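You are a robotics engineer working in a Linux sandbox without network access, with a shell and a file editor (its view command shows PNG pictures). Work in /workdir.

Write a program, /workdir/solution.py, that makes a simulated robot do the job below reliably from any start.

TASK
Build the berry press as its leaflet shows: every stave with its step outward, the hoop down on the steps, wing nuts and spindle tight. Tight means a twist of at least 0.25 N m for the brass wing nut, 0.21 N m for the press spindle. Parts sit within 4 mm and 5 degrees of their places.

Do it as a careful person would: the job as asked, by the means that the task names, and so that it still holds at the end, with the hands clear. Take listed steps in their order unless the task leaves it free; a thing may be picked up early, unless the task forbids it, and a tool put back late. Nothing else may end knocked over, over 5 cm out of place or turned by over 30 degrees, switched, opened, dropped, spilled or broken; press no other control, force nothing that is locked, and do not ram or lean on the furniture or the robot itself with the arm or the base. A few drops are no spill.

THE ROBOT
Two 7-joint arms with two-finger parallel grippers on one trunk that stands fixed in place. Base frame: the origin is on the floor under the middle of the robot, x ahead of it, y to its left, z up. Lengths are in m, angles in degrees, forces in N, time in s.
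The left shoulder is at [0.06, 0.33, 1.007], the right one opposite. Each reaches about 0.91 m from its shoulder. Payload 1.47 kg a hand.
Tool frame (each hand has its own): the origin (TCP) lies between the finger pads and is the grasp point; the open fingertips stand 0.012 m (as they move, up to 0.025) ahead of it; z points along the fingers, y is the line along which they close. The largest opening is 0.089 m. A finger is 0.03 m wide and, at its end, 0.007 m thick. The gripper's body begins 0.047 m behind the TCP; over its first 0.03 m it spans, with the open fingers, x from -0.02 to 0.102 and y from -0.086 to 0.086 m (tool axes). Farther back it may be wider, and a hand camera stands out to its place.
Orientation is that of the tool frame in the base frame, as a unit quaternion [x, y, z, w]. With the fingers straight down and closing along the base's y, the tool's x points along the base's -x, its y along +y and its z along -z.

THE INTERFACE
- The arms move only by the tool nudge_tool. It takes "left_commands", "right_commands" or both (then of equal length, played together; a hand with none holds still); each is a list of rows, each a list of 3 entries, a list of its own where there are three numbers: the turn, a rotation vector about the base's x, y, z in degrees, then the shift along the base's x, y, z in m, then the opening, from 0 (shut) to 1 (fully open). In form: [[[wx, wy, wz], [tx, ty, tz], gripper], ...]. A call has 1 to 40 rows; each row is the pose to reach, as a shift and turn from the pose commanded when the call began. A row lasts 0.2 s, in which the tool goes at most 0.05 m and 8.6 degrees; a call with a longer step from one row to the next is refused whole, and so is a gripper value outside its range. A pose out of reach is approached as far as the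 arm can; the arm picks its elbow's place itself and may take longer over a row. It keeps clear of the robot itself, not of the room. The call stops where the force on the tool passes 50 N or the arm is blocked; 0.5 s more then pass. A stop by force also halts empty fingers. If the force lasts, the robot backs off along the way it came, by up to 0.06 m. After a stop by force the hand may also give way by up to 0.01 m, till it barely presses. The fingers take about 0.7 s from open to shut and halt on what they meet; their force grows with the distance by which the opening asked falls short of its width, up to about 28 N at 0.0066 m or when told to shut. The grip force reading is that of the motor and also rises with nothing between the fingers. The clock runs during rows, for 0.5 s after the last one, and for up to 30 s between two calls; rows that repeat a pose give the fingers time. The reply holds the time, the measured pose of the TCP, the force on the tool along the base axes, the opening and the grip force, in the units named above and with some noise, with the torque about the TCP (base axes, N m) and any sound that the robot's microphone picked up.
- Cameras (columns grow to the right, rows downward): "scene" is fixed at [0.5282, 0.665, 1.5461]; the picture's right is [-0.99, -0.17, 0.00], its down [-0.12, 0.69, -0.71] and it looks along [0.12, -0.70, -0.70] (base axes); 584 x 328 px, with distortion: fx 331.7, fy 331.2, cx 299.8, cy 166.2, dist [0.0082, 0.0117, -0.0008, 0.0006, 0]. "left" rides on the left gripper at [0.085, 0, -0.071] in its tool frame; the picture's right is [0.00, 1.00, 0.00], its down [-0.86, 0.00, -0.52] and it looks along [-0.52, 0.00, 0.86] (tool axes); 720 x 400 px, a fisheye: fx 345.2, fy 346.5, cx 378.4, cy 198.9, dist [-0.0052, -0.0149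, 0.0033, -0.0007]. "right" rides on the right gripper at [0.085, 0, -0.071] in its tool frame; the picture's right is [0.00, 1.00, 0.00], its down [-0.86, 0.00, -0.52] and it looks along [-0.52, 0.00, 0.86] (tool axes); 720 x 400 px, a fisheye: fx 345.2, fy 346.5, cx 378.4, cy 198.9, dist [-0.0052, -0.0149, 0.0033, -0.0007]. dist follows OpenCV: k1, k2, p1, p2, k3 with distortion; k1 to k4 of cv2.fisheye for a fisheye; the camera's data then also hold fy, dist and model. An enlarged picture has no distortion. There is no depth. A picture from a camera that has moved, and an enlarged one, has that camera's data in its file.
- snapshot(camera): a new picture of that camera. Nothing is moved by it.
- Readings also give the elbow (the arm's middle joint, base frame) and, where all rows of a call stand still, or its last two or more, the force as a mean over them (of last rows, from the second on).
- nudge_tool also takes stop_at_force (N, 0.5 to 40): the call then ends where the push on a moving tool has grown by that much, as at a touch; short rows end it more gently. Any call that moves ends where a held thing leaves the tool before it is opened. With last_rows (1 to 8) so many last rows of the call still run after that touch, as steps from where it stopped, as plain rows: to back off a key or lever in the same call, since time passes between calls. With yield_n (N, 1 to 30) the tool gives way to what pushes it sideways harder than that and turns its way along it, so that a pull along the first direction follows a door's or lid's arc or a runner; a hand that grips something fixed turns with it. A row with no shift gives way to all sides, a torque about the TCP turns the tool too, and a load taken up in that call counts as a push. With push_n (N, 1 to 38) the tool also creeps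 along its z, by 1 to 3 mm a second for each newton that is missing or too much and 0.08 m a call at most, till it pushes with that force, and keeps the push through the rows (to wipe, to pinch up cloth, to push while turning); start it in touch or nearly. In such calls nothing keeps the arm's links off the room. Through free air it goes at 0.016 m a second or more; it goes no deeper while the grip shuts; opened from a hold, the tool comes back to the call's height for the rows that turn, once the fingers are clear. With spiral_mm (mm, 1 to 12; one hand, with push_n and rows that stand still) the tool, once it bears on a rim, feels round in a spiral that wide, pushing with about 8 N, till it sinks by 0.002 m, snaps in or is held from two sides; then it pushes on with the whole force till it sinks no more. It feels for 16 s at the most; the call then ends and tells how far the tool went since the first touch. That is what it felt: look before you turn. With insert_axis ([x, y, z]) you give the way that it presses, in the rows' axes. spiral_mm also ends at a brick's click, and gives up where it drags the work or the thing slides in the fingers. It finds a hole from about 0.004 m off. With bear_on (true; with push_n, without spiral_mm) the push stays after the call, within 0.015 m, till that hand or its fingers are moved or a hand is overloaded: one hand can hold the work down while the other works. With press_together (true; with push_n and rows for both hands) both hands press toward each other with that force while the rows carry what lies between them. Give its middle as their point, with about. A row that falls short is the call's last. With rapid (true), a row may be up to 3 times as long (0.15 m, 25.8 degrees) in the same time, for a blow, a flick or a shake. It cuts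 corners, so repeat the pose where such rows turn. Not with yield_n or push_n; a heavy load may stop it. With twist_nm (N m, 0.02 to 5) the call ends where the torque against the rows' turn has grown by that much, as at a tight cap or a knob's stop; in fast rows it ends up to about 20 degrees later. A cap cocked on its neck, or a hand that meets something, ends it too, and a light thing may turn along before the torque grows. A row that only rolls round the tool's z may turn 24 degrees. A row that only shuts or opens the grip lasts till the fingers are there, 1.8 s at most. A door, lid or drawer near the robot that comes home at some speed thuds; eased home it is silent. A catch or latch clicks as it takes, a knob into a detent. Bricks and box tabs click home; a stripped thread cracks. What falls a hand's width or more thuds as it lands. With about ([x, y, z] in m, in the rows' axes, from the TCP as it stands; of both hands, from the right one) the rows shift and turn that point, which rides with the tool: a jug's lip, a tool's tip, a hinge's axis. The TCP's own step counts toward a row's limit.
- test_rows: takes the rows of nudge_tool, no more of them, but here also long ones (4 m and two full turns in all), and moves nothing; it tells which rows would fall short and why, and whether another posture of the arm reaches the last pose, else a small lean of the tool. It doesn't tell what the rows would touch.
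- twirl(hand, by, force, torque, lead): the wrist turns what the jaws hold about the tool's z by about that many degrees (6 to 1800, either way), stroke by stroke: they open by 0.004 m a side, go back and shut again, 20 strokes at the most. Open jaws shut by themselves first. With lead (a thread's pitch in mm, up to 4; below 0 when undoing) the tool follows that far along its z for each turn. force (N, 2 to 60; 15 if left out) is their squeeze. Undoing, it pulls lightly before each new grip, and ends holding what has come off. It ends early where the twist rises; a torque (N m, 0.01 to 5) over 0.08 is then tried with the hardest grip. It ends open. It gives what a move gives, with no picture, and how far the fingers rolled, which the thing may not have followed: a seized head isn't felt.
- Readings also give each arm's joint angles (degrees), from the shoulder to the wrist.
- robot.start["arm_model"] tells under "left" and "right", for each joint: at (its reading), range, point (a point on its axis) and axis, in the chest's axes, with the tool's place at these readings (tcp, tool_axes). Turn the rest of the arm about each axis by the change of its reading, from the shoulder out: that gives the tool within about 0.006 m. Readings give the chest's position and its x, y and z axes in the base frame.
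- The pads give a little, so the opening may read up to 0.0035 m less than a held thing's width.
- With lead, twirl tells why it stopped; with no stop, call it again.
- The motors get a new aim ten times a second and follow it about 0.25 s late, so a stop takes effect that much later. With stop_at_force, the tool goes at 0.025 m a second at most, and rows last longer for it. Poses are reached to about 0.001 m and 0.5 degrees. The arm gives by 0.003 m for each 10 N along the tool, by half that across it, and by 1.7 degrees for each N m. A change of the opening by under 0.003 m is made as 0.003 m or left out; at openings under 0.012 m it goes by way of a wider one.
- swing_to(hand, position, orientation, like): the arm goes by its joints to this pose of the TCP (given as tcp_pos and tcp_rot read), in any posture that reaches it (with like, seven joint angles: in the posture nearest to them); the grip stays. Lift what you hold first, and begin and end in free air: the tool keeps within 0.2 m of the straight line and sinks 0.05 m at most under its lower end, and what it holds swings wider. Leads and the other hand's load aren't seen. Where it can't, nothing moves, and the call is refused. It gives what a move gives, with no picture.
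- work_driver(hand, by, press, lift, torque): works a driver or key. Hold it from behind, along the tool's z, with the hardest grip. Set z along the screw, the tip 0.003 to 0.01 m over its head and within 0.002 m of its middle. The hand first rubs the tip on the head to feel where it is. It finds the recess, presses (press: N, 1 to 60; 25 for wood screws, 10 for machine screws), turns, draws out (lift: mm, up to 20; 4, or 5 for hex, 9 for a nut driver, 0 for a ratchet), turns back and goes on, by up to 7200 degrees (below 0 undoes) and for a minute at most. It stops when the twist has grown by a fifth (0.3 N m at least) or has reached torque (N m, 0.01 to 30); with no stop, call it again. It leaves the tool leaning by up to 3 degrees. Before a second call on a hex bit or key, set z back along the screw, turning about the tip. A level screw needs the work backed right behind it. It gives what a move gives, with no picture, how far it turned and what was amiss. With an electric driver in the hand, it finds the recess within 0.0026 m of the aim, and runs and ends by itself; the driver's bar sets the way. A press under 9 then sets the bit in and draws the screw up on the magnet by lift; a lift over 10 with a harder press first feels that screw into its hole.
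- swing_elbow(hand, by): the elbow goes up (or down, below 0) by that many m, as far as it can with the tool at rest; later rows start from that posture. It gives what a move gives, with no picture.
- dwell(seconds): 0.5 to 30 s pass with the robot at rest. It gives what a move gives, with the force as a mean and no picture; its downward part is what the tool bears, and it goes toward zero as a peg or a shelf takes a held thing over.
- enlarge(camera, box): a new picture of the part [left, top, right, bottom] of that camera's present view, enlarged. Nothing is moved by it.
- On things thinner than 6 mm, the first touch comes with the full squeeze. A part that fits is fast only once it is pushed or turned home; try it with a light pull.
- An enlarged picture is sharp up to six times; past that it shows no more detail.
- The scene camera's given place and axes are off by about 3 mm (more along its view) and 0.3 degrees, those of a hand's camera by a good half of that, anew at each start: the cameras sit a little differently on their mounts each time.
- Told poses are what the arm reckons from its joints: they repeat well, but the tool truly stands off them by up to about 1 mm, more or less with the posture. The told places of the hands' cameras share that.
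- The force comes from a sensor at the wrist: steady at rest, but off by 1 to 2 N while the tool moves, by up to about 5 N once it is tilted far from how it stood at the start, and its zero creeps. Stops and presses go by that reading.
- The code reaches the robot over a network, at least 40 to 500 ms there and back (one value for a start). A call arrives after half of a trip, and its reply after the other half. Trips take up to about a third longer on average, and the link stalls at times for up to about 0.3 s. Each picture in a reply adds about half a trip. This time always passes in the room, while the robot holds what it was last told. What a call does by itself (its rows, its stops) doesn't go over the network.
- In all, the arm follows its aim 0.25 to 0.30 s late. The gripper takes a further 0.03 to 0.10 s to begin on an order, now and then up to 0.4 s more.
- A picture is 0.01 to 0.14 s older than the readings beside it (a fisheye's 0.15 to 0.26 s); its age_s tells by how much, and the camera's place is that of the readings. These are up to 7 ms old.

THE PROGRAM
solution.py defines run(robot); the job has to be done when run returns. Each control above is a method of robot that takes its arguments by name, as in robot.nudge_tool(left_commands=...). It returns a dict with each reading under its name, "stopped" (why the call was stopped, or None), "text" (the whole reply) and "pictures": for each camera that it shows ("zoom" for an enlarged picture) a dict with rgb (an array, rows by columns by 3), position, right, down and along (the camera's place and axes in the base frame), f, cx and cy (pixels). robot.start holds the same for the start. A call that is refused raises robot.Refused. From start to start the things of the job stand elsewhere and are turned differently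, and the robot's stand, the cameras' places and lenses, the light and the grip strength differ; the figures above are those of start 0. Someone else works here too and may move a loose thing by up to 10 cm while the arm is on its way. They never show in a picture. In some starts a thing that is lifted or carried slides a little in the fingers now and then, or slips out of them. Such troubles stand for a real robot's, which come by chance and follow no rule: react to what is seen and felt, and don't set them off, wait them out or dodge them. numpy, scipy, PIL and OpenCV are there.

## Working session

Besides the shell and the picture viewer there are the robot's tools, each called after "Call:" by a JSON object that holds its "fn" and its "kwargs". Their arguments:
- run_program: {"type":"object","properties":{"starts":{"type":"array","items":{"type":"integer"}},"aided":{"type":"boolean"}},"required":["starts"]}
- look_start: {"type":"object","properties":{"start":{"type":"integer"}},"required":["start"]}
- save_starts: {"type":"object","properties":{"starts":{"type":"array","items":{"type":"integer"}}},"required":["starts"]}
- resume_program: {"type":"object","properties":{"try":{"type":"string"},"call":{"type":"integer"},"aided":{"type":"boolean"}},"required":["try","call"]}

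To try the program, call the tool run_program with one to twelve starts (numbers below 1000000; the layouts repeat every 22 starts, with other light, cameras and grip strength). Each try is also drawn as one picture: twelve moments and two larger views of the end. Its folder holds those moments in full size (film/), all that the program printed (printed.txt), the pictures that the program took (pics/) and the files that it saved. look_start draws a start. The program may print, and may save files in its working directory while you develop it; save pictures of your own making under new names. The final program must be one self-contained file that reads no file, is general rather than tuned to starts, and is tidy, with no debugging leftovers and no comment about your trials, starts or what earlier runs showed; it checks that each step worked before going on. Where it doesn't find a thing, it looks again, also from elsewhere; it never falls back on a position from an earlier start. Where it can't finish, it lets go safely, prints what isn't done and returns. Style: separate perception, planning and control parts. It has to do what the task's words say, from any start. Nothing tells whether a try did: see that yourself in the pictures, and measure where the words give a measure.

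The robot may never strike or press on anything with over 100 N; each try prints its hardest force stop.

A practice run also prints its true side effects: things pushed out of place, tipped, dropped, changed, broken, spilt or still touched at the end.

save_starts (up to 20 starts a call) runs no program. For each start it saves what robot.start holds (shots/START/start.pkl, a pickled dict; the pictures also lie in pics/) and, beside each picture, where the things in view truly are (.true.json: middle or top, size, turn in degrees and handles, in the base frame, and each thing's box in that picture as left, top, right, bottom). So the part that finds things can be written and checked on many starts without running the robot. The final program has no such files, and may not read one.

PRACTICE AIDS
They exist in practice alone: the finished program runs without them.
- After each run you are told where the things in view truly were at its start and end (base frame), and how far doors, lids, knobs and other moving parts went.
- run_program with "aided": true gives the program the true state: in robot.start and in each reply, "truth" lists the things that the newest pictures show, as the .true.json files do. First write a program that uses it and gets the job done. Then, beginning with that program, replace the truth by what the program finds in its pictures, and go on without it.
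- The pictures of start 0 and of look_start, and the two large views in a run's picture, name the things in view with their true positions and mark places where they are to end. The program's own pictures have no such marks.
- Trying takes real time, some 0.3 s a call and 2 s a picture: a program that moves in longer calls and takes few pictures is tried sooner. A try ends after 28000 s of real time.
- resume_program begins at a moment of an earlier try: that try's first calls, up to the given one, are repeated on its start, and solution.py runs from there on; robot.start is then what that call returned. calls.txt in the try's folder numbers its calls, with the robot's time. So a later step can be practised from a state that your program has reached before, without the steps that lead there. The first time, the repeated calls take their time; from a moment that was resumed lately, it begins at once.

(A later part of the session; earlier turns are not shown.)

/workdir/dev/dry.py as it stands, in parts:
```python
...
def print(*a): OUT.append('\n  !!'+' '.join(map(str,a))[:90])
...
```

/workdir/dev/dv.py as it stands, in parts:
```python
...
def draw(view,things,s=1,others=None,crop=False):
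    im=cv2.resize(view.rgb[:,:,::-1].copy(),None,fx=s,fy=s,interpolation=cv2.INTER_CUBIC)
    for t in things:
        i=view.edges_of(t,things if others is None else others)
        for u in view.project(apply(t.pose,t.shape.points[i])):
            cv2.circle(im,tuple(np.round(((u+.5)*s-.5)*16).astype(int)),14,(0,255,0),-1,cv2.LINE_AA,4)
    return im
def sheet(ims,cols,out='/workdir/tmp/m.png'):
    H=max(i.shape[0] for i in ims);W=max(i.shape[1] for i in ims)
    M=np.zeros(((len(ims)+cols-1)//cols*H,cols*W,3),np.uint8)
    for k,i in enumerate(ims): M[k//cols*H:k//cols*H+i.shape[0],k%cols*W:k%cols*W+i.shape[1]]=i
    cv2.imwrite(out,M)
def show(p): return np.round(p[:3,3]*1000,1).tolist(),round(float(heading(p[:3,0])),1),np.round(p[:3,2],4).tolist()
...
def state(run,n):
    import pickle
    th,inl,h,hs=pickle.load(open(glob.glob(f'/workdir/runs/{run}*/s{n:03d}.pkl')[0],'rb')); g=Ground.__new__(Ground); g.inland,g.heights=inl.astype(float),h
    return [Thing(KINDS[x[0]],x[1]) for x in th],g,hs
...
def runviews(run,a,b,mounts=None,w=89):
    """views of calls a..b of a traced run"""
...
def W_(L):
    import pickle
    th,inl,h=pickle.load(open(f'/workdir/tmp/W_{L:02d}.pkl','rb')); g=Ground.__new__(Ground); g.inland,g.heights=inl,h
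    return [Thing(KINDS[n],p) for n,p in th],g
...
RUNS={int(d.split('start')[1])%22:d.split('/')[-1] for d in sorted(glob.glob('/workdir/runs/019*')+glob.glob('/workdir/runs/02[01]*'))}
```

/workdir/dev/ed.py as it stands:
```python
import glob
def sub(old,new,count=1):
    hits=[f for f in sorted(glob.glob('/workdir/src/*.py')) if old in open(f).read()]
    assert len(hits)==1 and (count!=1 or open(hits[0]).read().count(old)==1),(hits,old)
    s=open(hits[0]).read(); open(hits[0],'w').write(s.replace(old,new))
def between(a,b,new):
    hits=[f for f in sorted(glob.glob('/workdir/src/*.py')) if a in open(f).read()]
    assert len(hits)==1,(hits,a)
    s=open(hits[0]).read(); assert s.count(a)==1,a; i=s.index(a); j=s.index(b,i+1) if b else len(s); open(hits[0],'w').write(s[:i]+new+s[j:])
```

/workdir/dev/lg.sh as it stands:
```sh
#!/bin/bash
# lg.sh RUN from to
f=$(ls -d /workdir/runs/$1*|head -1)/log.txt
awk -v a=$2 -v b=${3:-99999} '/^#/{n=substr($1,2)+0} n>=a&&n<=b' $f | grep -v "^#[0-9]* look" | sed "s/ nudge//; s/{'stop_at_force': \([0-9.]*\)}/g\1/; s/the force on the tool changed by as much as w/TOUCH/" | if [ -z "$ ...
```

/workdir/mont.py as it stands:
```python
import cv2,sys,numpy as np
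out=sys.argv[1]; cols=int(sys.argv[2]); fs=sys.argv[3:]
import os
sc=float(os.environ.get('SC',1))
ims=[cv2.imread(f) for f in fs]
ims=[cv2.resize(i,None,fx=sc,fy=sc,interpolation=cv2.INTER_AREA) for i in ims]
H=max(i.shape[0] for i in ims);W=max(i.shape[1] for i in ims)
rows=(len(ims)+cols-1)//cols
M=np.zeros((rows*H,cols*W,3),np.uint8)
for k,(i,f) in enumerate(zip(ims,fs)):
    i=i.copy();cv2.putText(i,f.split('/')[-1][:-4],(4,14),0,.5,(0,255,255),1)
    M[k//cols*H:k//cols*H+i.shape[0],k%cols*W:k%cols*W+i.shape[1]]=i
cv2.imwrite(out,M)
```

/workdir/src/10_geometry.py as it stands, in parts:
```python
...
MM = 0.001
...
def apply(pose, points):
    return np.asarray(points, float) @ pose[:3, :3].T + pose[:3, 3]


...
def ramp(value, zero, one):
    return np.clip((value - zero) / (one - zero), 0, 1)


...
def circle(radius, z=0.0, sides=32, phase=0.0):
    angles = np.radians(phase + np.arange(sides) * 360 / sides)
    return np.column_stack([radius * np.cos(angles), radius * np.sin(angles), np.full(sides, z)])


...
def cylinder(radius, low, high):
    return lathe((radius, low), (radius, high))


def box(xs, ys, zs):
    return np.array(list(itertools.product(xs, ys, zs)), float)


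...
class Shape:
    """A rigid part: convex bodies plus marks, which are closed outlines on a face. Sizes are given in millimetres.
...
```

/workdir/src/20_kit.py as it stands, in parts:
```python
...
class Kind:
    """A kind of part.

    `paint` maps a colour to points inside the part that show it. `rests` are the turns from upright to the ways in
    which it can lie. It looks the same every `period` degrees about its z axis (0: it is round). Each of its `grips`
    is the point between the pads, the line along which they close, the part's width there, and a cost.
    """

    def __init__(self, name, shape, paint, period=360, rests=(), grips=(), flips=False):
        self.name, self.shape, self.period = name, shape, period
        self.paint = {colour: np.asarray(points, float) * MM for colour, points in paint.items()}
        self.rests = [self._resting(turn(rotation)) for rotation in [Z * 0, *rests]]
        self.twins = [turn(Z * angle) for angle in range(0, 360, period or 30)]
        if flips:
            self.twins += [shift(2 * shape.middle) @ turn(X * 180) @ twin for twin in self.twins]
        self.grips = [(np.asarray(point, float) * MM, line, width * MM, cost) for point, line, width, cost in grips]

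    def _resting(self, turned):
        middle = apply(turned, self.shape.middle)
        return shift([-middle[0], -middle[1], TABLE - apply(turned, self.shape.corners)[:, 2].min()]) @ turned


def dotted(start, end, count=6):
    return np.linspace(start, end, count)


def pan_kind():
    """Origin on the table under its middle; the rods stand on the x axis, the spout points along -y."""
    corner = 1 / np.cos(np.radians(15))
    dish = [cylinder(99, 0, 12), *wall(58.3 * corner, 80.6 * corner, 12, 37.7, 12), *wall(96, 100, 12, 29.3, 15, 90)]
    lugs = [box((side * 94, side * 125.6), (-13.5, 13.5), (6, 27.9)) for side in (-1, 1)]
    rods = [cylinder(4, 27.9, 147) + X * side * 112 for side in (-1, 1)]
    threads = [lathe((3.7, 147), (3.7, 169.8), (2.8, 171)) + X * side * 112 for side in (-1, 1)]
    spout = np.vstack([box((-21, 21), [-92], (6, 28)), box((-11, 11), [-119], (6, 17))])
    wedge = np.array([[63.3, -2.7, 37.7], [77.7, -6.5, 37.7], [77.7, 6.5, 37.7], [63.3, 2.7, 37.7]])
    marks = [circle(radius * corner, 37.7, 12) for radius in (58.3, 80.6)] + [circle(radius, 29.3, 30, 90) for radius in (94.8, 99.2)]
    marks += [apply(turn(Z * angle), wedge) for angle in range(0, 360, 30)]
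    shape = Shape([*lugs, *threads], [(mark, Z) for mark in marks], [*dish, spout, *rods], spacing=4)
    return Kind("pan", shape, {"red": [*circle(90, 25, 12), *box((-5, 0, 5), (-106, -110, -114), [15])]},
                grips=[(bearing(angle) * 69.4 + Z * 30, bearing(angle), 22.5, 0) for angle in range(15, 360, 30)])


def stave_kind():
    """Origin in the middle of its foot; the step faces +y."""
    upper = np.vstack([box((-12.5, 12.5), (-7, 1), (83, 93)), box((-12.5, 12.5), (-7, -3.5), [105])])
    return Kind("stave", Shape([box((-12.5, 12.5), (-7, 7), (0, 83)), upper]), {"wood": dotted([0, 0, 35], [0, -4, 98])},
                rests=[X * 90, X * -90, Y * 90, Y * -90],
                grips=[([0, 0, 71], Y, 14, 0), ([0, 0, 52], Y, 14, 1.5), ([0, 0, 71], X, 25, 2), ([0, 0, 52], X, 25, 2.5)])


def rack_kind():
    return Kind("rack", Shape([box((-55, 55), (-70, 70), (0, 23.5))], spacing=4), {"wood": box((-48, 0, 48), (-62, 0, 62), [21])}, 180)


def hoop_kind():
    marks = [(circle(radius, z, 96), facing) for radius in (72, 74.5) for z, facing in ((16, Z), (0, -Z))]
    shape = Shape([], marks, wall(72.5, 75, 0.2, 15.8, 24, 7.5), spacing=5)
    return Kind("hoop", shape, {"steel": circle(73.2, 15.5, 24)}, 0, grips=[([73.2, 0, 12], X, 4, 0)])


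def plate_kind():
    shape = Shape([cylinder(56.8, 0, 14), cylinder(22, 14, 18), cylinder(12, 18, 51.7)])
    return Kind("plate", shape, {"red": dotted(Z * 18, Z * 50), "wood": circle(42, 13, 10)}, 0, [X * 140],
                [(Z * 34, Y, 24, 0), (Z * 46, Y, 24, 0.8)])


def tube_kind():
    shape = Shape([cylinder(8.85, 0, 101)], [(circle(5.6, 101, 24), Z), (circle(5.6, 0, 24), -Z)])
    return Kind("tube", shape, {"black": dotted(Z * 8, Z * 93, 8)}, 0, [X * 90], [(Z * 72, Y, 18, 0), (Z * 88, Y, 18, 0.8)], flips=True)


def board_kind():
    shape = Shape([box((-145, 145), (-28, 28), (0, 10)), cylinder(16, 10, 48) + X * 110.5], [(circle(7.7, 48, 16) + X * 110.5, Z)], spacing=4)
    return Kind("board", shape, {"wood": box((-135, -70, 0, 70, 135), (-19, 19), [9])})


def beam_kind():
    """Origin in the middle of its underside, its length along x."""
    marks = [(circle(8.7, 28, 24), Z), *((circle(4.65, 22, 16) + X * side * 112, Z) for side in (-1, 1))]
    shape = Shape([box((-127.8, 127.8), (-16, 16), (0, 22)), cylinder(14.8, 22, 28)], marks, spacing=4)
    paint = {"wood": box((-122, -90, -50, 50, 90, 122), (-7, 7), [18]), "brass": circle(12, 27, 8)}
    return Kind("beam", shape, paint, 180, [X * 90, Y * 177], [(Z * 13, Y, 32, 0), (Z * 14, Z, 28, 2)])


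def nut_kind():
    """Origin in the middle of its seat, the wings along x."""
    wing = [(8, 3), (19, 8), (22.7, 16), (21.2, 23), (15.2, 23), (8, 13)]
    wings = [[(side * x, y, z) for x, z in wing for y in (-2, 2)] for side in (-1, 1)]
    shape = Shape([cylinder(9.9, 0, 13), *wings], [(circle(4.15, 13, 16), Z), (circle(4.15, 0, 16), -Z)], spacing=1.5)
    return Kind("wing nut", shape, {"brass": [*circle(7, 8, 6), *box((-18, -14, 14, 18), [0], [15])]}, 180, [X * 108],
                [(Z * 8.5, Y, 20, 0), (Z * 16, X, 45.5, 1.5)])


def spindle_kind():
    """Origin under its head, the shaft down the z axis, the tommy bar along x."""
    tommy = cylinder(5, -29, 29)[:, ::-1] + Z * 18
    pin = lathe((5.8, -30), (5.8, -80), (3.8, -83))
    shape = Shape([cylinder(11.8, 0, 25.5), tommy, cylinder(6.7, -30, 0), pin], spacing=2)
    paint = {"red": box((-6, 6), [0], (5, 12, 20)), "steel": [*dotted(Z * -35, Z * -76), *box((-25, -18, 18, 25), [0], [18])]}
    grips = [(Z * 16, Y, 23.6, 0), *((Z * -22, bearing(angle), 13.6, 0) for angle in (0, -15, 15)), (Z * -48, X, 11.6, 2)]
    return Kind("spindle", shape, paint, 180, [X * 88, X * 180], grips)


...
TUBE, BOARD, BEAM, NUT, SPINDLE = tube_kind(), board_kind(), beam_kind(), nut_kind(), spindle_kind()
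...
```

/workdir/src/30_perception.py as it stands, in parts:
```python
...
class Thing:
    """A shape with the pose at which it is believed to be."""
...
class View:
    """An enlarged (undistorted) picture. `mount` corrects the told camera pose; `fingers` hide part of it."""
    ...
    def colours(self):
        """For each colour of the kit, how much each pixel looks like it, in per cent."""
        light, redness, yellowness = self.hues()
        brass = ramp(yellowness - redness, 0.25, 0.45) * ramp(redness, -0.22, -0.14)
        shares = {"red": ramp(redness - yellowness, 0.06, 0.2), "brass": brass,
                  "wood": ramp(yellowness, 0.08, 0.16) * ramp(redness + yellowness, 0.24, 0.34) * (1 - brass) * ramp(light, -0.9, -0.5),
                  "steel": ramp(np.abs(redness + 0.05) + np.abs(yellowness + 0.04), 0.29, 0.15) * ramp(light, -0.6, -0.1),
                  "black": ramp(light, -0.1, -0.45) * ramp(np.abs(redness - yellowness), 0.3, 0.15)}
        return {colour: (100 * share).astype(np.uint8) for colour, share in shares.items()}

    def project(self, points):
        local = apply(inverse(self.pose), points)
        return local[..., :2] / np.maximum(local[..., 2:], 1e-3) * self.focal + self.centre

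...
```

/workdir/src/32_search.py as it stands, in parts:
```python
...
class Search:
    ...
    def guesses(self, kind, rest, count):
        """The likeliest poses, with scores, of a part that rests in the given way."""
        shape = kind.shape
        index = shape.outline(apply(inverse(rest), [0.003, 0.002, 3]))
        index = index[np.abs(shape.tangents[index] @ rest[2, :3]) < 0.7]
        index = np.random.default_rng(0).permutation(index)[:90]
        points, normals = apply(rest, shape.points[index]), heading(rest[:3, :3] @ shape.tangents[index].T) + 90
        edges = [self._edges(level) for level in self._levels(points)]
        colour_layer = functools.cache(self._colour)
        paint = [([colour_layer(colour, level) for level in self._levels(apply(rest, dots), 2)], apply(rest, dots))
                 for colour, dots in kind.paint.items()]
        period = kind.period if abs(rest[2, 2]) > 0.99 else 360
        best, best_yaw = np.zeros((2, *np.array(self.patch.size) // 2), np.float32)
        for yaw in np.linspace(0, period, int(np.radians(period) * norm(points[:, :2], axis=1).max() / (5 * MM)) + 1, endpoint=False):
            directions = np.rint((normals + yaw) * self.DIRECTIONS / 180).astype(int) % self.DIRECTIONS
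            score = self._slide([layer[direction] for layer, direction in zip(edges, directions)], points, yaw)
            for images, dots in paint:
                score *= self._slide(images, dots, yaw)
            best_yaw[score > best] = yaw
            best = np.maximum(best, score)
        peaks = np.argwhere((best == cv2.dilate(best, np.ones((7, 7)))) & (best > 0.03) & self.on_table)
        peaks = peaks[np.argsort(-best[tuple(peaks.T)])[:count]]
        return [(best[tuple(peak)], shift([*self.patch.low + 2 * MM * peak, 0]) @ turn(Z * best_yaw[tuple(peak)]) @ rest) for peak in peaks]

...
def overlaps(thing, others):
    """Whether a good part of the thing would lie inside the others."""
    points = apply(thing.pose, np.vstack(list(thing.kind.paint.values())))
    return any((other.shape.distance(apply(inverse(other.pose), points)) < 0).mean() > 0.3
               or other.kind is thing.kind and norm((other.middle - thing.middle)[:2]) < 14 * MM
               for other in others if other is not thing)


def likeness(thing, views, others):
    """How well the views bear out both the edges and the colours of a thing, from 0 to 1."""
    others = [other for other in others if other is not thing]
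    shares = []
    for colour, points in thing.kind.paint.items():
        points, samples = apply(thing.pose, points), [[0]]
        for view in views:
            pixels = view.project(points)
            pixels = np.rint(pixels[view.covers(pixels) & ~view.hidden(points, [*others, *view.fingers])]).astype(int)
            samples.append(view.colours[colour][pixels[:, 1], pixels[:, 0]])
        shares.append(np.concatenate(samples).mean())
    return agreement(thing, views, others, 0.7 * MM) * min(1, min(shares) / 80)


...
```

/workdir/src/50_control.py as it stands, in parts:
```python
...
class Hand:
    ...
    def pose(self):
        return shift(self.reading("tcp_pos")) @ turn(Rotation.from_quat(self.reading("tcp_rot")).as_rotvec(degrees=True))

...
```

```bash
cd /workdir && python - <<'E'
exec(open('dev/ed.py').read())
sub("""                  "steel": ramp(""","""                  "pale": ramp(light, 0.12, 0.28) * ramp(yellowness, 0.1, 0.18),
                  "steel": ramp(""")
sub("`paint` maps a colour to points inside the part that show it.","`paint` pairs colours with points inside the part that show them.")
sub("self.paint = {colour: np.asarray(points, float) * MM for colour, points in paint.items()}","self.paint = [(colour, np.asarray(points, float) * MM) for colour, points in paint]")
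sub("""{"red": [*circle(90, 25, 12), *box((-5, 0, 5), (-106, -110, -114), [15])]}""","""[("red", circle(90, 25, 12)), ("red", box((-5, 0, 5), (-109, -113), [15]))]""")
sub("""{"wood": dotted([0, 0, 35], [0, -4, 98])}""","""[("wood", dotted([0, 0, 35], [0, -4, 98]))]""")
sub("""{"wood": box((-48, 0, 48), (-62, 0, 62), [21])}""","""[("wood", box((-48, 0, 48), (-62, 0, 62), [21]))]""")
sub("""{"steel": circle(73.2, 15.5, 24)}""","""[("steel", circle(73.2, 15.5, 24))]""")
sub("""{"red": dotted(Z * 18, Z * 50), "wood": circle(42, 13, 10)}""","""[("red", dotted(Z * 18, Z * 50)), ("wood", circle(42, 13, 10))]""")
sub("""{"black": dotted(Z * 8, Z * 93, 8)}""","""[("black", dotted(Z * 8, Z * 93, 8))]""")
sub("""{"wood": box((-135, -70, 0, 70, 135), (-19, 19), [9])}""","""[("pale", box((-135, -70, 0, 70, 135), (-19, 19), [9]))]""")
sub("""{"wood": box((-122, -90, -50, 50, 90, 122), (-7, 7), [18]), "brass": circle(12, 27, 8)}""","""[("wood", box((-122, -90, -50, 50, 90, 122), (-7, 7), [18])), ("brass", circle(12, 27, 8))]""")
sub("""{"brass": [*circle(7, 8, 6), *box((-18, -14, 14, 18), [0], [15])]}""","""[("brass", [*circle(7, 8, 6), *box((-18, -14, 14, 18), [0], [15])])]""")
sub("""{"red": box((-6, 6), [0], (5, 12, 20)), "steel": [*dotted(Z * -35, Z * -76), *box((-25, -18, 18, 25), [0], [18])]}""","""[("red", box((-6, 6), [0], (5, 12, 20))), ("steel", [*dotted(Z * -35, Z * -76), *box((-25, -18, 18, 25), [0], [18])])]""")
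sub("for colour, dots in kind.paint.items()]","for colour, dots in kind.paint]")
sub("np.vstack(list(thing.kind.paint.values()))","np.vstack([dots for _, dots in thing.kind.paint])")
sub("for colour, points in thing.kind.paint.items():","for colour, points in thing.kind.paint:")
E
grep -n "refit spindle\|held spindle\|seated spindle" runs/019*/log.txt runs/021*/log.txt | cut -c1-190
```

```text
runs/019_start35/log.txt:316:    refit spindle (847.5 -328.4 751.2 y-40.5 t85.5) moved -0.0 0.2 -0.2 rot 7.7 9.0 -0.9 score 0.62 
runs/019_start35/log.txt:346:    refit spindle (847.3 -328.6 751.1 y-40.6 t85.5) moved -0.1 -0.2 -0.1 rot 0.2 0.3 -0.1 score 0.65 
runs/019_start35/log.txt:377:    refit spindle (847.8 -328.8 750.7 y-40.7 t85.6) moved 0.6 -0.3 -0.3 rot -0.1 -0.3 -0.2 score 0.64 
runs/019_start35/log.txt:407:    refit spindle (847.8 -328.6 751.4 y-40.7 t85.4) moved -0.1 0.2 0.5 rot 0.0 0.4 0.0 score 0.59 
runs/019_start35/log.txt:437:    refit spindle (846.9 -328.5 751.9 y-40.6 t85.6) moved -0.9 0.2 0.6 rot 0.4 0.2 0.1 score 0.61 
runs/019_start35/log.txt:467:    refit spindle (847.2 -328.5 751.6 y-40.7 t85.4) moved 0.3 -0.1 -0.4 rot -0.5 -0.4 -0.1 score 0.62 
runs/019_start35/log.txt:497:    refit spindle (847.3 -328.4 751.4 y-40.6 t85.3) moved 0.0 0.1 -0.3 rot 0.3 0.6 0.1 score 0.62 
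runs/019_start35/log.txt:527:    refit spindle (848.2 -328.5 751.0 y-40.6 t85.7) moved 0.9 -0.1 -0.1 rot 0.0 -0.6 -0.1 score 0.66 
runs/019_start36/log.txt:571:    refit spindle (544.9 -473.7 752.4 y142.7 t85.7) moved 0.1 0.6 1.7 rot -8.4 -14.6 -2.2 score 0.89 
runs/019_start36/log.txt:583:    refit spindle (545.2 -473.8 752.3 y143.9 t85.5) moved 0.7 0.1 1.5 rot -6.7 -12.8 -1.1 score 0.52 
runs/019_start36/log.txt:586:    refit spindle (545.0 -473.9 752.8 y142.6 t85.5) moved -0.5 0.1 0.4 rot -2.7 -3.8 -1.2 score 0.88 
runs/019_start36/log.txt:594:    held spindle (599.3 10.4 1006.6 y-80.5 t0.3) moved -0.2 0.1 0.1 rot -0.2 0.2 0.0 score 0.89 
runs/019_start36/log.txt:601:    seated spindle (600.0 7.5 910.0 y-68.1 t0.1) moved -0.6 0.8 -37.0 rot 0.2 -0.4 12.4 score 0.84 
runs/019_start36/log.txt:607:    seated spindle (599.0 8.4 908.2 y-67.3 t0.1) moved 0.2 0.2 -0.8 rot -0.1 0.1 0.9 score 0.92 
runs/019_start36/log.txt:649:    seated spindle (598.9 9.0 898.1 y-60.0 t0.1) moved -0.2 -0.1 -9.7 rot 0.0 -0.1 7.5 score 0.94 
runs/019_start39/log.txt:578:    refit spindle (524.2 -301.7 751.8 y174.1 t85.4) moved -1.6 -0.7 1.0 rot -2.0 -19.1 -2.1 score 0.85 
runs/019_start39/log.txt:586:    held spindle (601.9 63.4 1005.2 y-59.5 t0.3) moved -0.2 0.2 -0.1 rot -0.0 0.1 0.0 score 0.92 
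runs/019_start39/log.txt:593:    seated spindle (603.1 63.8 909.2 y-65.0 t0.1) moved 0.2 0.1 -35.6 rot 0.3 -0.3 -5.6 score 0.93 
runs/019_start39/log.txt:599:    seated spindle (603.7 63.3 909.7 y-65.5 t0.1) moved 0.4 0.1 0.8 rot -0.2 0.1 -0.5 score 0.93 
runs/019_start39/log.txt:641:    seated spindle (602.9 63.0 898.0 y-56.7 t0.1) moved 0.1 -0.1 -11.8 rot 0.0 -0.1 8.7 score 0.89 
runs/019_start40/log.txt:579:    refit spindle (748.5 -357.2 751.8 y-24.9 t86.8) moved 0.6 0.9 -0.2 rot -0.2 1.2 -1.5 score 0.87 
runs/019_start40/log.txt:587:    held spindle (607.5 58.5 1003.2 y-77.5 t0.4) moved 0.4 -0.2 0.1 rot 0.0 0.1 -0.0 score 0.93 
runs/019_start40/log.txt:594:    seated spindle (608.0 57.9 908.2 y-65.7 t0.1) moved 0.3 -0.0 -35.7 rot 0.5 0.4 11.1 score 0.88 
runs/019_start40/log.txt:600:    seated spindle (605.7 59.9 908.1 y-68.5 t0.2) moved 0.1 -0.1 -0.3 rot 0.2 0.2 -3.0 score 0.91 
runs/019_start40/log.txt:650:    seated spindle (606.3 59.7 898.9 y-62.2 t0.1) moved -0.3 0.3 -8.9 rot -0.1 -0.1 6.4 score 0.98 
runs/021_start56/log.txt:637:    refit spindle (536.2 -369.9 751.2 y112.2 t84.0) moved -0.6 -1.2 -0.1 rot -0.9 0.4 0.1 score 0.90  
runs/021_start56/log.txt:647:    held spindle (609.7 42.3 1000.1 y80.3 t5.0) moved 0.4 -0.2 -4.8 rot 2.2 4.4 0.4 score 0.88 0.91 0.85 
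runs/021_start56/log.txt:653:    held spindle (605.5 43.8 1004.8 y79.9 t0.1) moved -0.2 0.1 -0.1 rot 0.1 -0.0 -0.1 score 0.87 0.92 0.82 
runs/021_start56/log.txt:662:    seated spindle (606.3 43.3 907.9 y111.0 t0.2) moved 0.3 -0.4 -36.9 rot 0.3 0.2 31.3 score 0.88 0.86 0.90 
runs/021_start56/log.txt:670:    seated spindle (605.5 44.3 908.6 y111.5 t0.4) moved -0.3 0.1 1.1 rot 0.1 -0.3 -0.0 score 0.83 0.88 0.79 
runs/021_start56/log.txt:724:    seated spindle (605.9 44.2 897.8 y114.4 t0.3) moved 0.2 0.3 -11.4 rot -0.2 0.1 3.2 score 0.89 0.95 0.84 
runs/021_start63/log.txt:654:    refit spindle (716.3 -444.1 754.9 y110.1 t89.7) moved 1.5 -2.3 -0.2 rot -10.4 -4.7 1.5 score 0.62  
runs/021_start63/log.txt:664:    held spindle (604.9 -48.5 1004.2 y10.1 t1.4) moved -1.4 2.4 0.2 rot 1.2 1.5 5.6 score 0.83  
runs/021_start63/log.txt:670:    held spindle (611.4 -56.5 1004.9 y9.7 t0.4) moved -0.2 -0.4 0.4 rot -0.2 0.0 0.0 score 0.57 0.83 0.35 
runs/021_start63/log.txt:681:    held spindle (601.8 -40.6 1006.4 y9.1 t1.9) moved 1.3 2.2 1.2 rot -0.7 -1.8 -5.6 score 0.75  
runs/021_start63/log.txt:687:    held spindle (612.2 -47.8 1005.3 y14.6 t0.0) moved 0.1 -0.3 0.0 rot -0.1 -0.0 0.0 score 0.72  
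runs/021_start65/log.txt:664:    refit spindle (662.0 -237.6 750.6 y-136.6 t87.6) moved -1.2 -0.6 -0.8 rot -6.3 5.2 1.6 score 0.68  
runs/021_start65/log.txt:677:    refit spindle (662.8 -237.4 751.8 y-137.4 t86.9) moved 0.9 0.6 -0.2 rot 5.6 -2.3 -0.9 score 0.73  
runs/021_start65/log.txt:687:    held spindle (603.0 -50.6 999.6 y169.6 t1.5) moved -0.8 2.1 -4.0 rot 2.4 -0.2 1.1 score 0.78 0.73 0.80 
runs/021_start65/log.txt:693:    held spindle (604.8 -45.2 1003.1 y168.5 t0.9) moved 0.2 1.2 -0.1 rot -0.4 0.0 -0.0 score 0.79 0.75 0.81 
runs/021_start65/log.txt:702:    seated spindle (598.8 -46.8 899.4 y-120.7 t0.0) moved -6.9 1.6 -43.4 rot 0.8 0.9 70.9 score 0.45  
runs/021_start65/log.txt:712:    refit spindle (493.4 -157.0 833.1 y63.2 t0.0) moved -0.3 -1.1 -0.0 rot 0.0 -0.0 6.4 score 0.57  
```

```bash
cd /workdir && dev/lg.sh 021_start63 452 500
```

```text
#452 t1001 r 2  (541.3 41.7 921.7 y-131.8 t0.3) F 2.3 -1.6 0.1 w20.0 j7 -175  
#453 t1006 r 16 {'push_n': 4, 'twist_nm': 0.15} (541.6 41.8 920.5 y-132.4 t0.2) F 0.4 -4.1 5.3 w20.0 j7 165  
#454 t1007 r 2  (541.6 41.9 920.5 y-132.4 t0.3) F 0.7 -0.9 0.4 w56.0 j7 165  
#455 t1012 r 17  (541.1 42.2 922.4 y-132.0 t0.1) F 0.1 0.2 0.1 w56.0 j7 -175 e -0.5 0.4 -2.1 
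#456 t1013 r 2  (540.8 42.6 919.9 y-132.1 t0.1) F 0.7 0.0 0.5 w56.0 j7 -174  
#457 t1014 r 2  (541.3 41.7 920.1 y-132.2 t0.1) F 1.3 -2.5 0.4 w20.0 j7 -174  
#458 t1021 r 30 {'push_n': 4, 'twist_nm': 0.15} (541.2 41.9 918.7 y-131.8 t0.0) F 1.0 -4.0 3.1 w20.0 j7 165  
#459 t1023 r 2  (541.2 41.9 918.7 y-131.9 t0.0) F 0.1 -0.7 0.2 w56.0 j7 165  
#460 t1027 r 17  (540.3 42.8 920.7 y-131.8 t0.3) F 0.4 -0.1 -0.5 w56.0 j7 -175 e -0.9 0.9 -2.0 
#461 t1028 r 2  (540.8 42.2 919.3 y-132.0 t0.2) F 0.7 -0.4 0.2 w56.0 j7 -174  
#462 t1029 r 2  (541.1 41.9 919.3 y-132.1 t0.1) F 1.7 -0.2 0.4 w20.0 j7 -174  
#463 t1031 r 30 {'push_n': 4, 'twist_nm': 0.15} (541.8 42.0 918.7 y-165.1 t0.2) F 0.7 -0.4 1.1 w18.5 j7 -144  the torque grew by the amount asked; the comm
#464 t1032 r 1  (541.8 42.0 918.6 y-167.3 t0.2) F 0.7 -0.8 0.7 w18.5 j7 -142  
#465 t1033 r 1  (541.8 42.0 918.6 y-170.0 t0.2) F 0.7 -0.6 0.2 w18.7 j7 -139  
#466 t1034 r 1  (541.7 42.0 918.6 y-172.9 t0.2) F -0.2 -2.3 1.5 w18.7 j7 -136  
#467 t1034 r 1  (541.7 42.0 918.6 y-175.6 t0.2) F 0.0 -1.9 1.1 w18.7 j7 -134  
#468 t1036 r 2  (541.7 42.0 918.7 y-176.8 t0.2) F 0.4 -0.7 -0.2 w55.5 j7 -133  
#469 t1037 r 4  (541.6 42.5 968.8 y-176.7 t0.3) F 0.4 -0.4 0.3 w56.0 j7 -134  
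    register pan (605.9 -50.5 739.9 y124.6 t0.0) moved 1.1 -1.4 0.2 rot 0.0 0.0 -0.2 score 0.76  TRUTH d 16.7 9.9 0.4 dyaw 179.6 tilt 0
    align pan moved -1.0 0.6 -1.0 rot 0.11 0.04 0.11 score 0.84
    seated wing nut (542.2 41.9 891.3 y-151.1 t0.0) moved -0.1 0.9 -6.8 rot -0.1 -0.2 162.4 score 0.89 0.88 0.91 
== SAVE 471 tighten wing nut 2 real 1756 cpu 172
#472 t1048 r 34  (698.8 -445.8 833.6 y17.2 t17.6) F 0.8 -0.1 0.3 w59.5 j7 -22  
    refit spindle (716.3 -444.1 754.9 y110.1 t89.7) moved 1.5 -2.3 -0.2 rot -10.4 -4.7 1.5 score 0.62  
#474 t1050 r 3  (693.1 -433.2 833.4 y15.7 t23.4) F 0.3 -0.4 -0.2 w27.5 j7 -13  
#475 t1053 r 14 g7 (698.6 -444.3 773.5 y15.6 t23.2) F 0.6 -0.5 0.2 w27.5 j7 -12  
#476 t1054 r 2  (698.5 -444.4 773.6 y15.6 t23.2) F 0.7 -0.9 0.1 w13.5 j7 -12  
#477 t1056 r 6  (698.3 -444.1 813.9 y15.7 t23.3) F 0.6 -0.4 -2.2 w13.5 j7 -14  
#478 t1062 r 27  (607.1 -69.8 987.2 y96.1 t74.7) F 0.2 -0.7 -2.0 w13.5 j7 -122  
    register pan (611.5 -56.1 739.9 y129.6 t0.0) moved 5.1 -4.9 0.0 rot 0.0 0.0 5.0 score 0.65  TRUTH d 21.8 4.9 0.4 dyaw -175.4 tilt 0
    align pan moved -2.6 4.0 -1.9 rot -0.06 -0.19 -0.12 score 0.45
    held spindle (604.9 -48.5 1004.2 y10.1 t1.4) moved -1.4 2.4 0.2 rot 1.2 1.5 5.6 score 0.83  
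#481 t1067 r 6  (614.0 -77.8 988.0 y99.5 t73.5) F 0.0 -0.1 -2.1 w13.5 j7 -123  
    register pan (601.4 -43.0 739.9 y134.6 t0.0) moved -10.6 13.8 0.0 rot 0.0 0.0 5.1 score 0.63  TRUTH d 11.1 18.7 0.4 dyaw -170.4 tilt 0
    align pan moved 2.5 -3.8 1.9 rot 0.06 0.15 0.20 score 0.54
    held spindle (611.4 -56.5 1004.9 y9.7 t0.4) moved -0.2 -0.4 0.4 rot -0.2 0.0 0.0 score 0.57 0.83 0.35 
#484 t1073 r 2  (605.7 -64.2 987.9 y105.2 t73.4) F -0.1 -0.2 -1.9 w13.5 j7 -122  
#485 t1075 r 17 g5 (606.1 -63.8 964.6 y105.3 t73.6) F 0.4 -0.2 0.2 w13.5 j7 -124  TOUCH
#486 t1092 r 3 {'push_n': 8, 'spiral_mm': 4} (605.8 -63.7 962.8 y108.2 t74.0) F 1.7 0.5 5.8 w13.2 j7 -125  
   TEXT the right tool went since the first touch: [-0.0004, 0.0001, -0.002]
#487 t1094 r 5  (604.8 -64.6 983.5 y106.0 t73.6) F 0.0 -0.3 -1.9 w13.2 j7 -122 e -1.0 -0.9 -4.3 SHORT J -25 36 38 97 58 70 -122 
#488 t1096 r 6  (605.8 -64.1 988.2 y103.7 t73.7) F 0.0 -0.6 -1.6 w13.2 j7 -121  
    register pan (612.2 -47.4 739.9 y134.6 t0.0) moved 10.8 -4.4 0.0 rot 0.0 0.0 -0.0 score 0.68  TRUTH d 22.0 14.3 0.4 dyaw -170.4 tilt 0
    align pan moved -3.0 -0.0 0.1 rot -0.01 -0.03 0.04 score 0.37
    held spindle (601.8 -40.6 1006.4 y9.1 t1.9) moved 1.3 2.2 1.2 rot -0.7 -1.8 -5.6 score 0.75  
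#491 t1101 r 7  (617.8 -70.3 986.6 y104.1 t75.0) F 0.5 -0.3 -1.7 w13.2 j7 -117  
    register pan (617.2 -47.1 739.9 y139.5 t0.0) moved 4.4 0.9 0.0 rot 0.0 0.0 4.9 score 0.53  TRUTH d 26.3 15.1 0.4 dyaw -165.5 tilt 0
    align pan moved -4.1 -0.3 0.6 rot 0.02 0.00 0.00 score 0.24
    held spindle (612.2 -47.8 1005.3 y14.6 t0.0) moved 0.1 -0.3 0.0 rot -0.1 -0.0 0.0 score 0.72  
#494 t1106 r 2  (624.4 -68.7 986.4 y109.2 t75.2) F 0.2 -0.2 -2.0 w13.2 j7 -115  
#495 t1108 r 17 g5 (624.6 -68.7 962.1 y109.4 t75.3) F 0.6 -0.5 0.0 w13.2 j7 -117  TOUCH
#496 t1125 r 3 {'push_n': 8, 'spiral_mm': 4} (624.1 -69.0 960.8 y111.1 t75.7) F 1.8 1.9 4.8 w13.2 j7 -118  
   TEXT the right tool went since the first touch: [-0.0007, 0.0001, -0.0011]
#497 t1127 r 5  (623.1 -70.3 982.0 y108.7 t75.1) F 0.3 -0.3 -2.2 w13.2 j7 -115 e -1.0 -1.3 -4.2 SHORT J -20 49 36 76 47 84 -115 
!! PRINT 497 Setback: spindle did not go in.
!! PRINT 497 Stopped, because there is no room to put the spindle down. Not done: spindle.
#498 t1134 r 26  (499.5 -419.8 1060.3 y-12.9 t38.0) F 0.4 -0.7 -1.8 w13.2 j7 -40  
```

```bash
cd /workdir && cd runs && SC=0.75 python ../mont.py ../tmp/m.png 1 021_start63/o483_held.jpg 021_start65/o49*_held.jpg && SC=0.6 python ../mont.py ../tmp/m2.png 3 021_start63/o473_refit.jpg 021_start65/o4[78]*_refit.jpg 021_start56/o4[4-9]*_refit.jpg 019_start36/o42*_refit.jpg; dev=../dev; W=150 ../dev/lg.sh 021_start65 476 512
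```

```text
    register pan (604.0 -52.1 738.7 y128.2 t0.0) moved -0.6 0.7 -0.1 rot 0.0 0.0 0.1 score 0.91  TRUTH d 13.5 11.8 -0.8 dyaw -179.8 tilt 0
    align pan moved 2.1 -0.3 -0.3 rot 0.04 0.01 0.01 score 0.83
    seated wing nut (535.1 35.8 889.7 y49.1 t0.1) moved 0.1 0.1 -7.8 rot -0.0 -0.1 160.9 score 0.90 0.95 0.84 
== SAVE 477 tighten wing nut 2 real 1838 cpu 201
#478 t1121 r 19  (673.7 -248.4 830.3 y-47.6 t18.9) F 0.2 -0.6 0.3 w60.0 j7 72  
    refit spindle (662.0 -237.6 750.6 y-136.6 t87.6) moved -1.2 -0.6 -0.8 rot -6.3 5.2 1.6 score 0.68  
#480 t1122 r 3  (679.7 -240.0 831.6 y-43.1 t21.4) F 0.3 -0.8 0.3 w28.0 j7 71  
#481 t1125 r 14 g7 (677.6 -244.9 797.7 y-43.4 t20.5) F -0.6 -3.2 2.3 w28.0 j7 71  TOUCH
#482 t1126 r 2  (677.4 -244.6 797.4 y-43.7 t20.3) F 1.9 -3.5 1.9 w28.0 j7 72  
#483 t1128 r 5  (682.5 -237.8 856.3 y-43.3 t21.2) F 0.0 -0.6 0.4 w28.0 j7 70  
!! PRINT 483 Setback: the fingers did not get round the spindle.
#484 t1132 r 18  (556.8 -197.3 1050.8 y0.0 t38.2) F 0.1 -1.0 0.4 w88.8 j7 39  
#486 t1135 r 10  (665.2 -327.9 1054.8 y0.1 t31.9) F 0.2 -1.0 0.5 w88.8 j7 -1  
    TRACK spindle * (661.6 -238.2 750.8 y-136.0 t89.3) moved -1.4 -1.1 0.4 like 0.55 
#488 t1153 r 17  (676.1 -250.7 829.8 y-45.1 t9.7) F 0.7 -0.7 0.6 w59.6 j7 51  
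    refit spindle (662.8 -237.4 751.8 y-137.4 t86.9) moved 0.9 0.6 -0.2 rot 5.6 -2.3 -0.9 score 0.73  
#490 t1155 r 2  (674.5 -258.2 830.2 y-46.5 t5.1) F 0.6 -0.5 0.4 w27.6 j7 48  
#491 t1158 r 14 g7 (676.9 -251.8 770.5 y-46.5 t5.1) F 0.6 -0.5 0.6 w27.6 j7 48  
#492 t1160 r 2  (677.0 -252.1 770.6 y-46.5 t5.1) F 0.6 -0.8 0.8 w13.2 j7 48  
#493 t1162 r 6  (676.4 -251.7 810.7 y-46.5 t5.1) F 0.6 -0.5 -1.7 w13.2 j7 48  
#494 t1167 r 23  (605.1 -71.6 984.5 y-87.1 t81.6) F 0.2 -1.4 -1.2 w13.2 j7 49  
    register pan (604.5 -46.2 738.1 y128.2 t0.0) moved 0.5 5.9 -0.6 rot 0.0 0.0 -0.0 score 0.99  TRUTH d 14.0 17.7 -1.4 dyaw -179.8 tilt 0
    align pan moved 1.4 -4.7 1.4 rot 0.04 0.07 0.08 score 0.79
    held spindle (603.0 -50.6 999.6 y169.6 t1.5) moved -0.8 2.1 -4.0 rot 2.4 -0.2 1.1 score 0.78 0.73 0.80 
#497 t1174 r 6  (606.3 -68.1 988.8 y-87.5 t79.6) F 0.0 -1.2 -1.4 w13.2 j7 51  
    register pan (605.2 -47.3 737.7 y128.2 t0.0) moved 0.6 -1.1 -0.4 rot 0.0 0.0 0.0 score 0.98  TRUTH d 14.6 16.6 -1.8 dyaw -179.8 tilt 0
    align pan moved 0.8 -4.2 1.4 rot 0.04 0.05 0.03 score 0.83
    held spindle (604.8 -45.2 1003.1 y168.5 t0.9) moved 0.2 1.2 -0.1 rot -0.4 0.0 -0.0 score 0.79 0.75 0.81 
#500 t1176 r 2  (606.6 -70.1 988.9 y-87.8 t79.5) F 0.3 -1.1 -1.7 w13.2 j7 51  
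#501 t1180 r 17 g5 (607.1 -70.9 928.5 y-87.9 t79.4) F -1.4 -3.4 0.1 w13.2 j7 45  
#502 t1181 r 2  (606.3 -70.3 927.7 y-87.8 t79.3) F 0.2 -1.3 -1.4 w27.6 j7 44  
#503 t1183 r 5  (608.8 -129.2 938.0 y-88.1 t79.8) F -0.2 -1.3 0.6 w27.6 j7 45  
    register pan (598.7 -46.8 737.7 y128.1 t0.0) moved -6.5 0.4 0.0 rot 0.0 0.0 -0.0 score 0.86  TRUTH d 8.2 17.0 -1.8 dyaw -179.9 tilt 0
    align pan moved 3.1 -1.9 0.8 rot -0.00 -0.06 -0.06 score 0.37
    seated spindle (598.8 -46.8 899.4 y-120.7 t0.0) moved -6.9 1.6 -43.4 rot 0.8 0.9 70.9 score 0.45  
!! PRINT 505 Setback: spindle is not seen in its place.
#506 t1195 r 39  (493.8 1.6 1050.0 y-11.7 t40.2) F 0.2 -0.8 0.6 w88.8 j7 73  
#507 t1197 r 6  (484.6 13.1 1050.1 y-0.0 t43.1) F 0.2 -0.9 0.6 w88.8 j7 76  
#509 t1200 r 10  (590.6 -116.9 1052.8 y0.2 t36.0) F 0.4 -0.9 0.6 w88.8 j7 43  
    TRACK spindle * (493.7 -155.9 833.1 y56.8 t0.0) moved -105.1 -109.0 -66.2 like 0.43 
#511 t1221 r 17  (493.3 -155.8 924.7 y56.8 t0.7) F 0.5 -0.3 0.5 w59.6 j7 -35  
    refit spindle (493.4 -157.0 833.1 y63.2 t0.0) moved -0.3 -1.1 -0.0 rot 0.0 -0.0 6.4 score 0.57  
```

View /workdir/tmp/m.png

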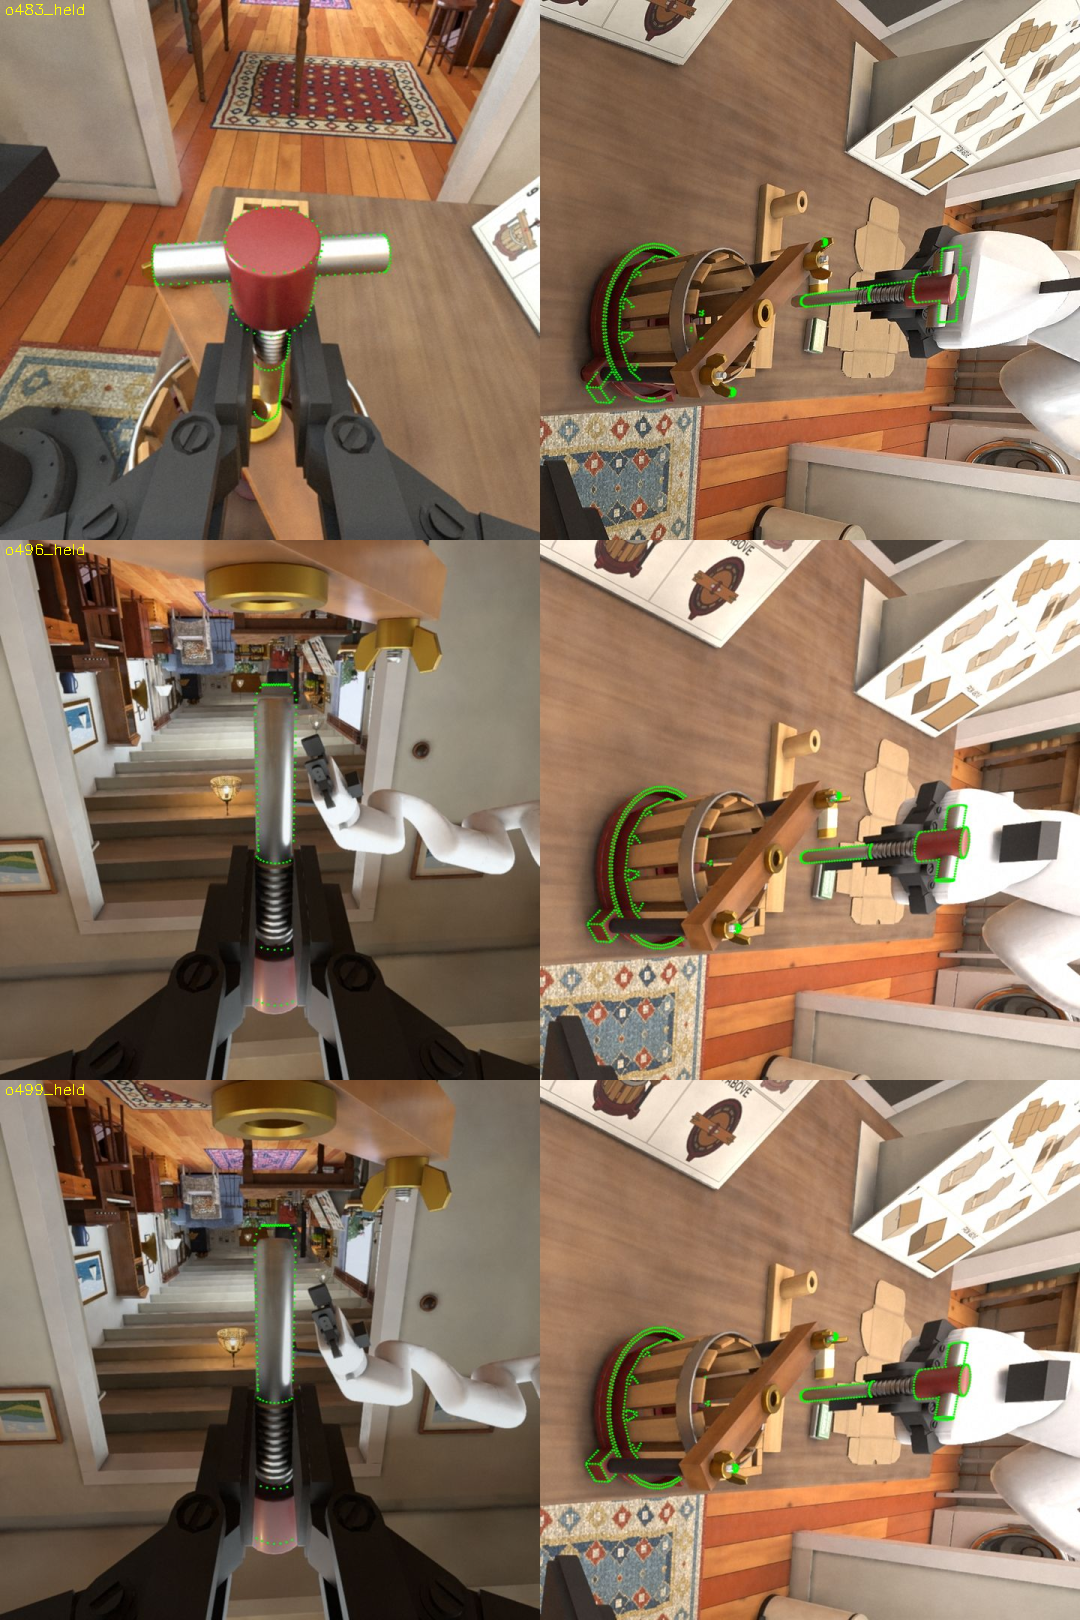

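View /workdir/tmp/m2.png

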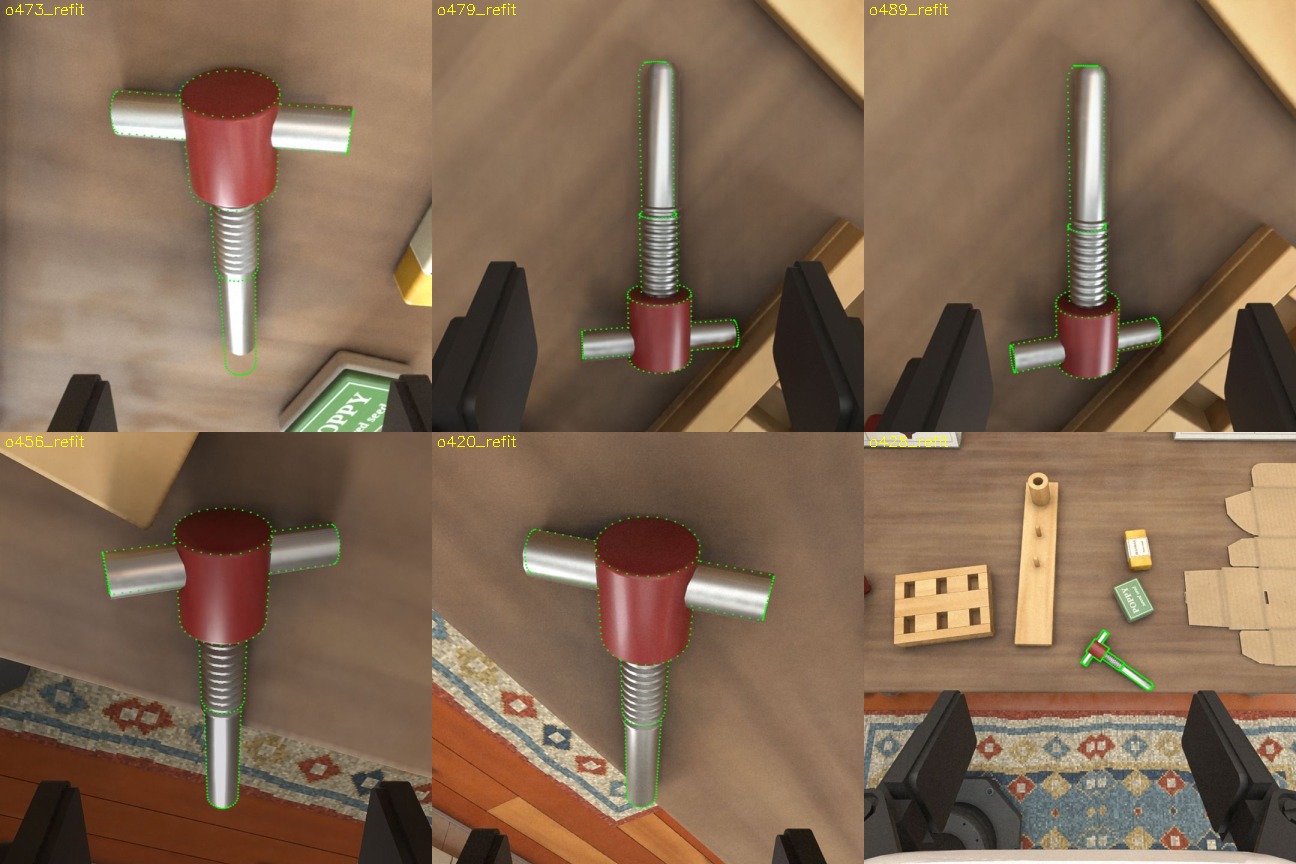

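```bash
cd /workdir && cat > tmp/a.py <<'E'
exec(open('dev/dv.py').read())
ims=[]
def raw(v,t,n=330,k=1.8):
    u=v.project(apply(t.pose,t.shape.corners)); c=(u.min(0)+u.max(0))/2; r=np.ptp(u,axis=0).max()/2*k; s=n/(2*r)
    w=View.__new__(View); w.__dict__.update(v.__dict__); w.rgb=cv2.warpAffine(v.rgb,np.array([[s,0,n/2-s*c[0]],[0,s,n/2-s*c[1]]]),(n,n),flags=cv2.INTER_CUBIC); w.focal=v.focal*s; w.centre=(v.centre-c)*s+n/2
    return w
for L in (15,0):
    vs=runviews(RUNS[L],0,20); th,g=W_(L); t=[t for t in th if t.kind is NUT][1]; print(show(t.pose),t.pose[:3,0])
    ims+=[draw(raw(v,t),[]) for v in vs[4:]]+[draw(raw(v,t),[t]) for v in vs[4:]]
sheet(ims,4)
# pegs
v=runviews('019_start36',425,428); th,g,_=state('019_start36',20); b=[t for t in th if t.kind is BOARD][0]
pg=Thing(None,b.pose,Shape([cylinder(4,10,40)+X*x for x in(-14.7,40.2)]))
sheet([draw(raw(w,pg,600,1.5),[pg]) for w in v],2,'/workdir/tmp/m2.png')
E
OMP_NUM_THREADS=1 python tmp/a.py
```

```text
([817.2, -395.2, 755.0], 45.8, [0.6565, -0.6601, -0.3652]) [ 0.69664342  0.71617706 -0.04217079]
([584.4, -409.7, 749.6], -18.0, [-0.3064, -0.9518, 0.0123]) [ 0.92763874 -0.30146869 -0.22046089]
```

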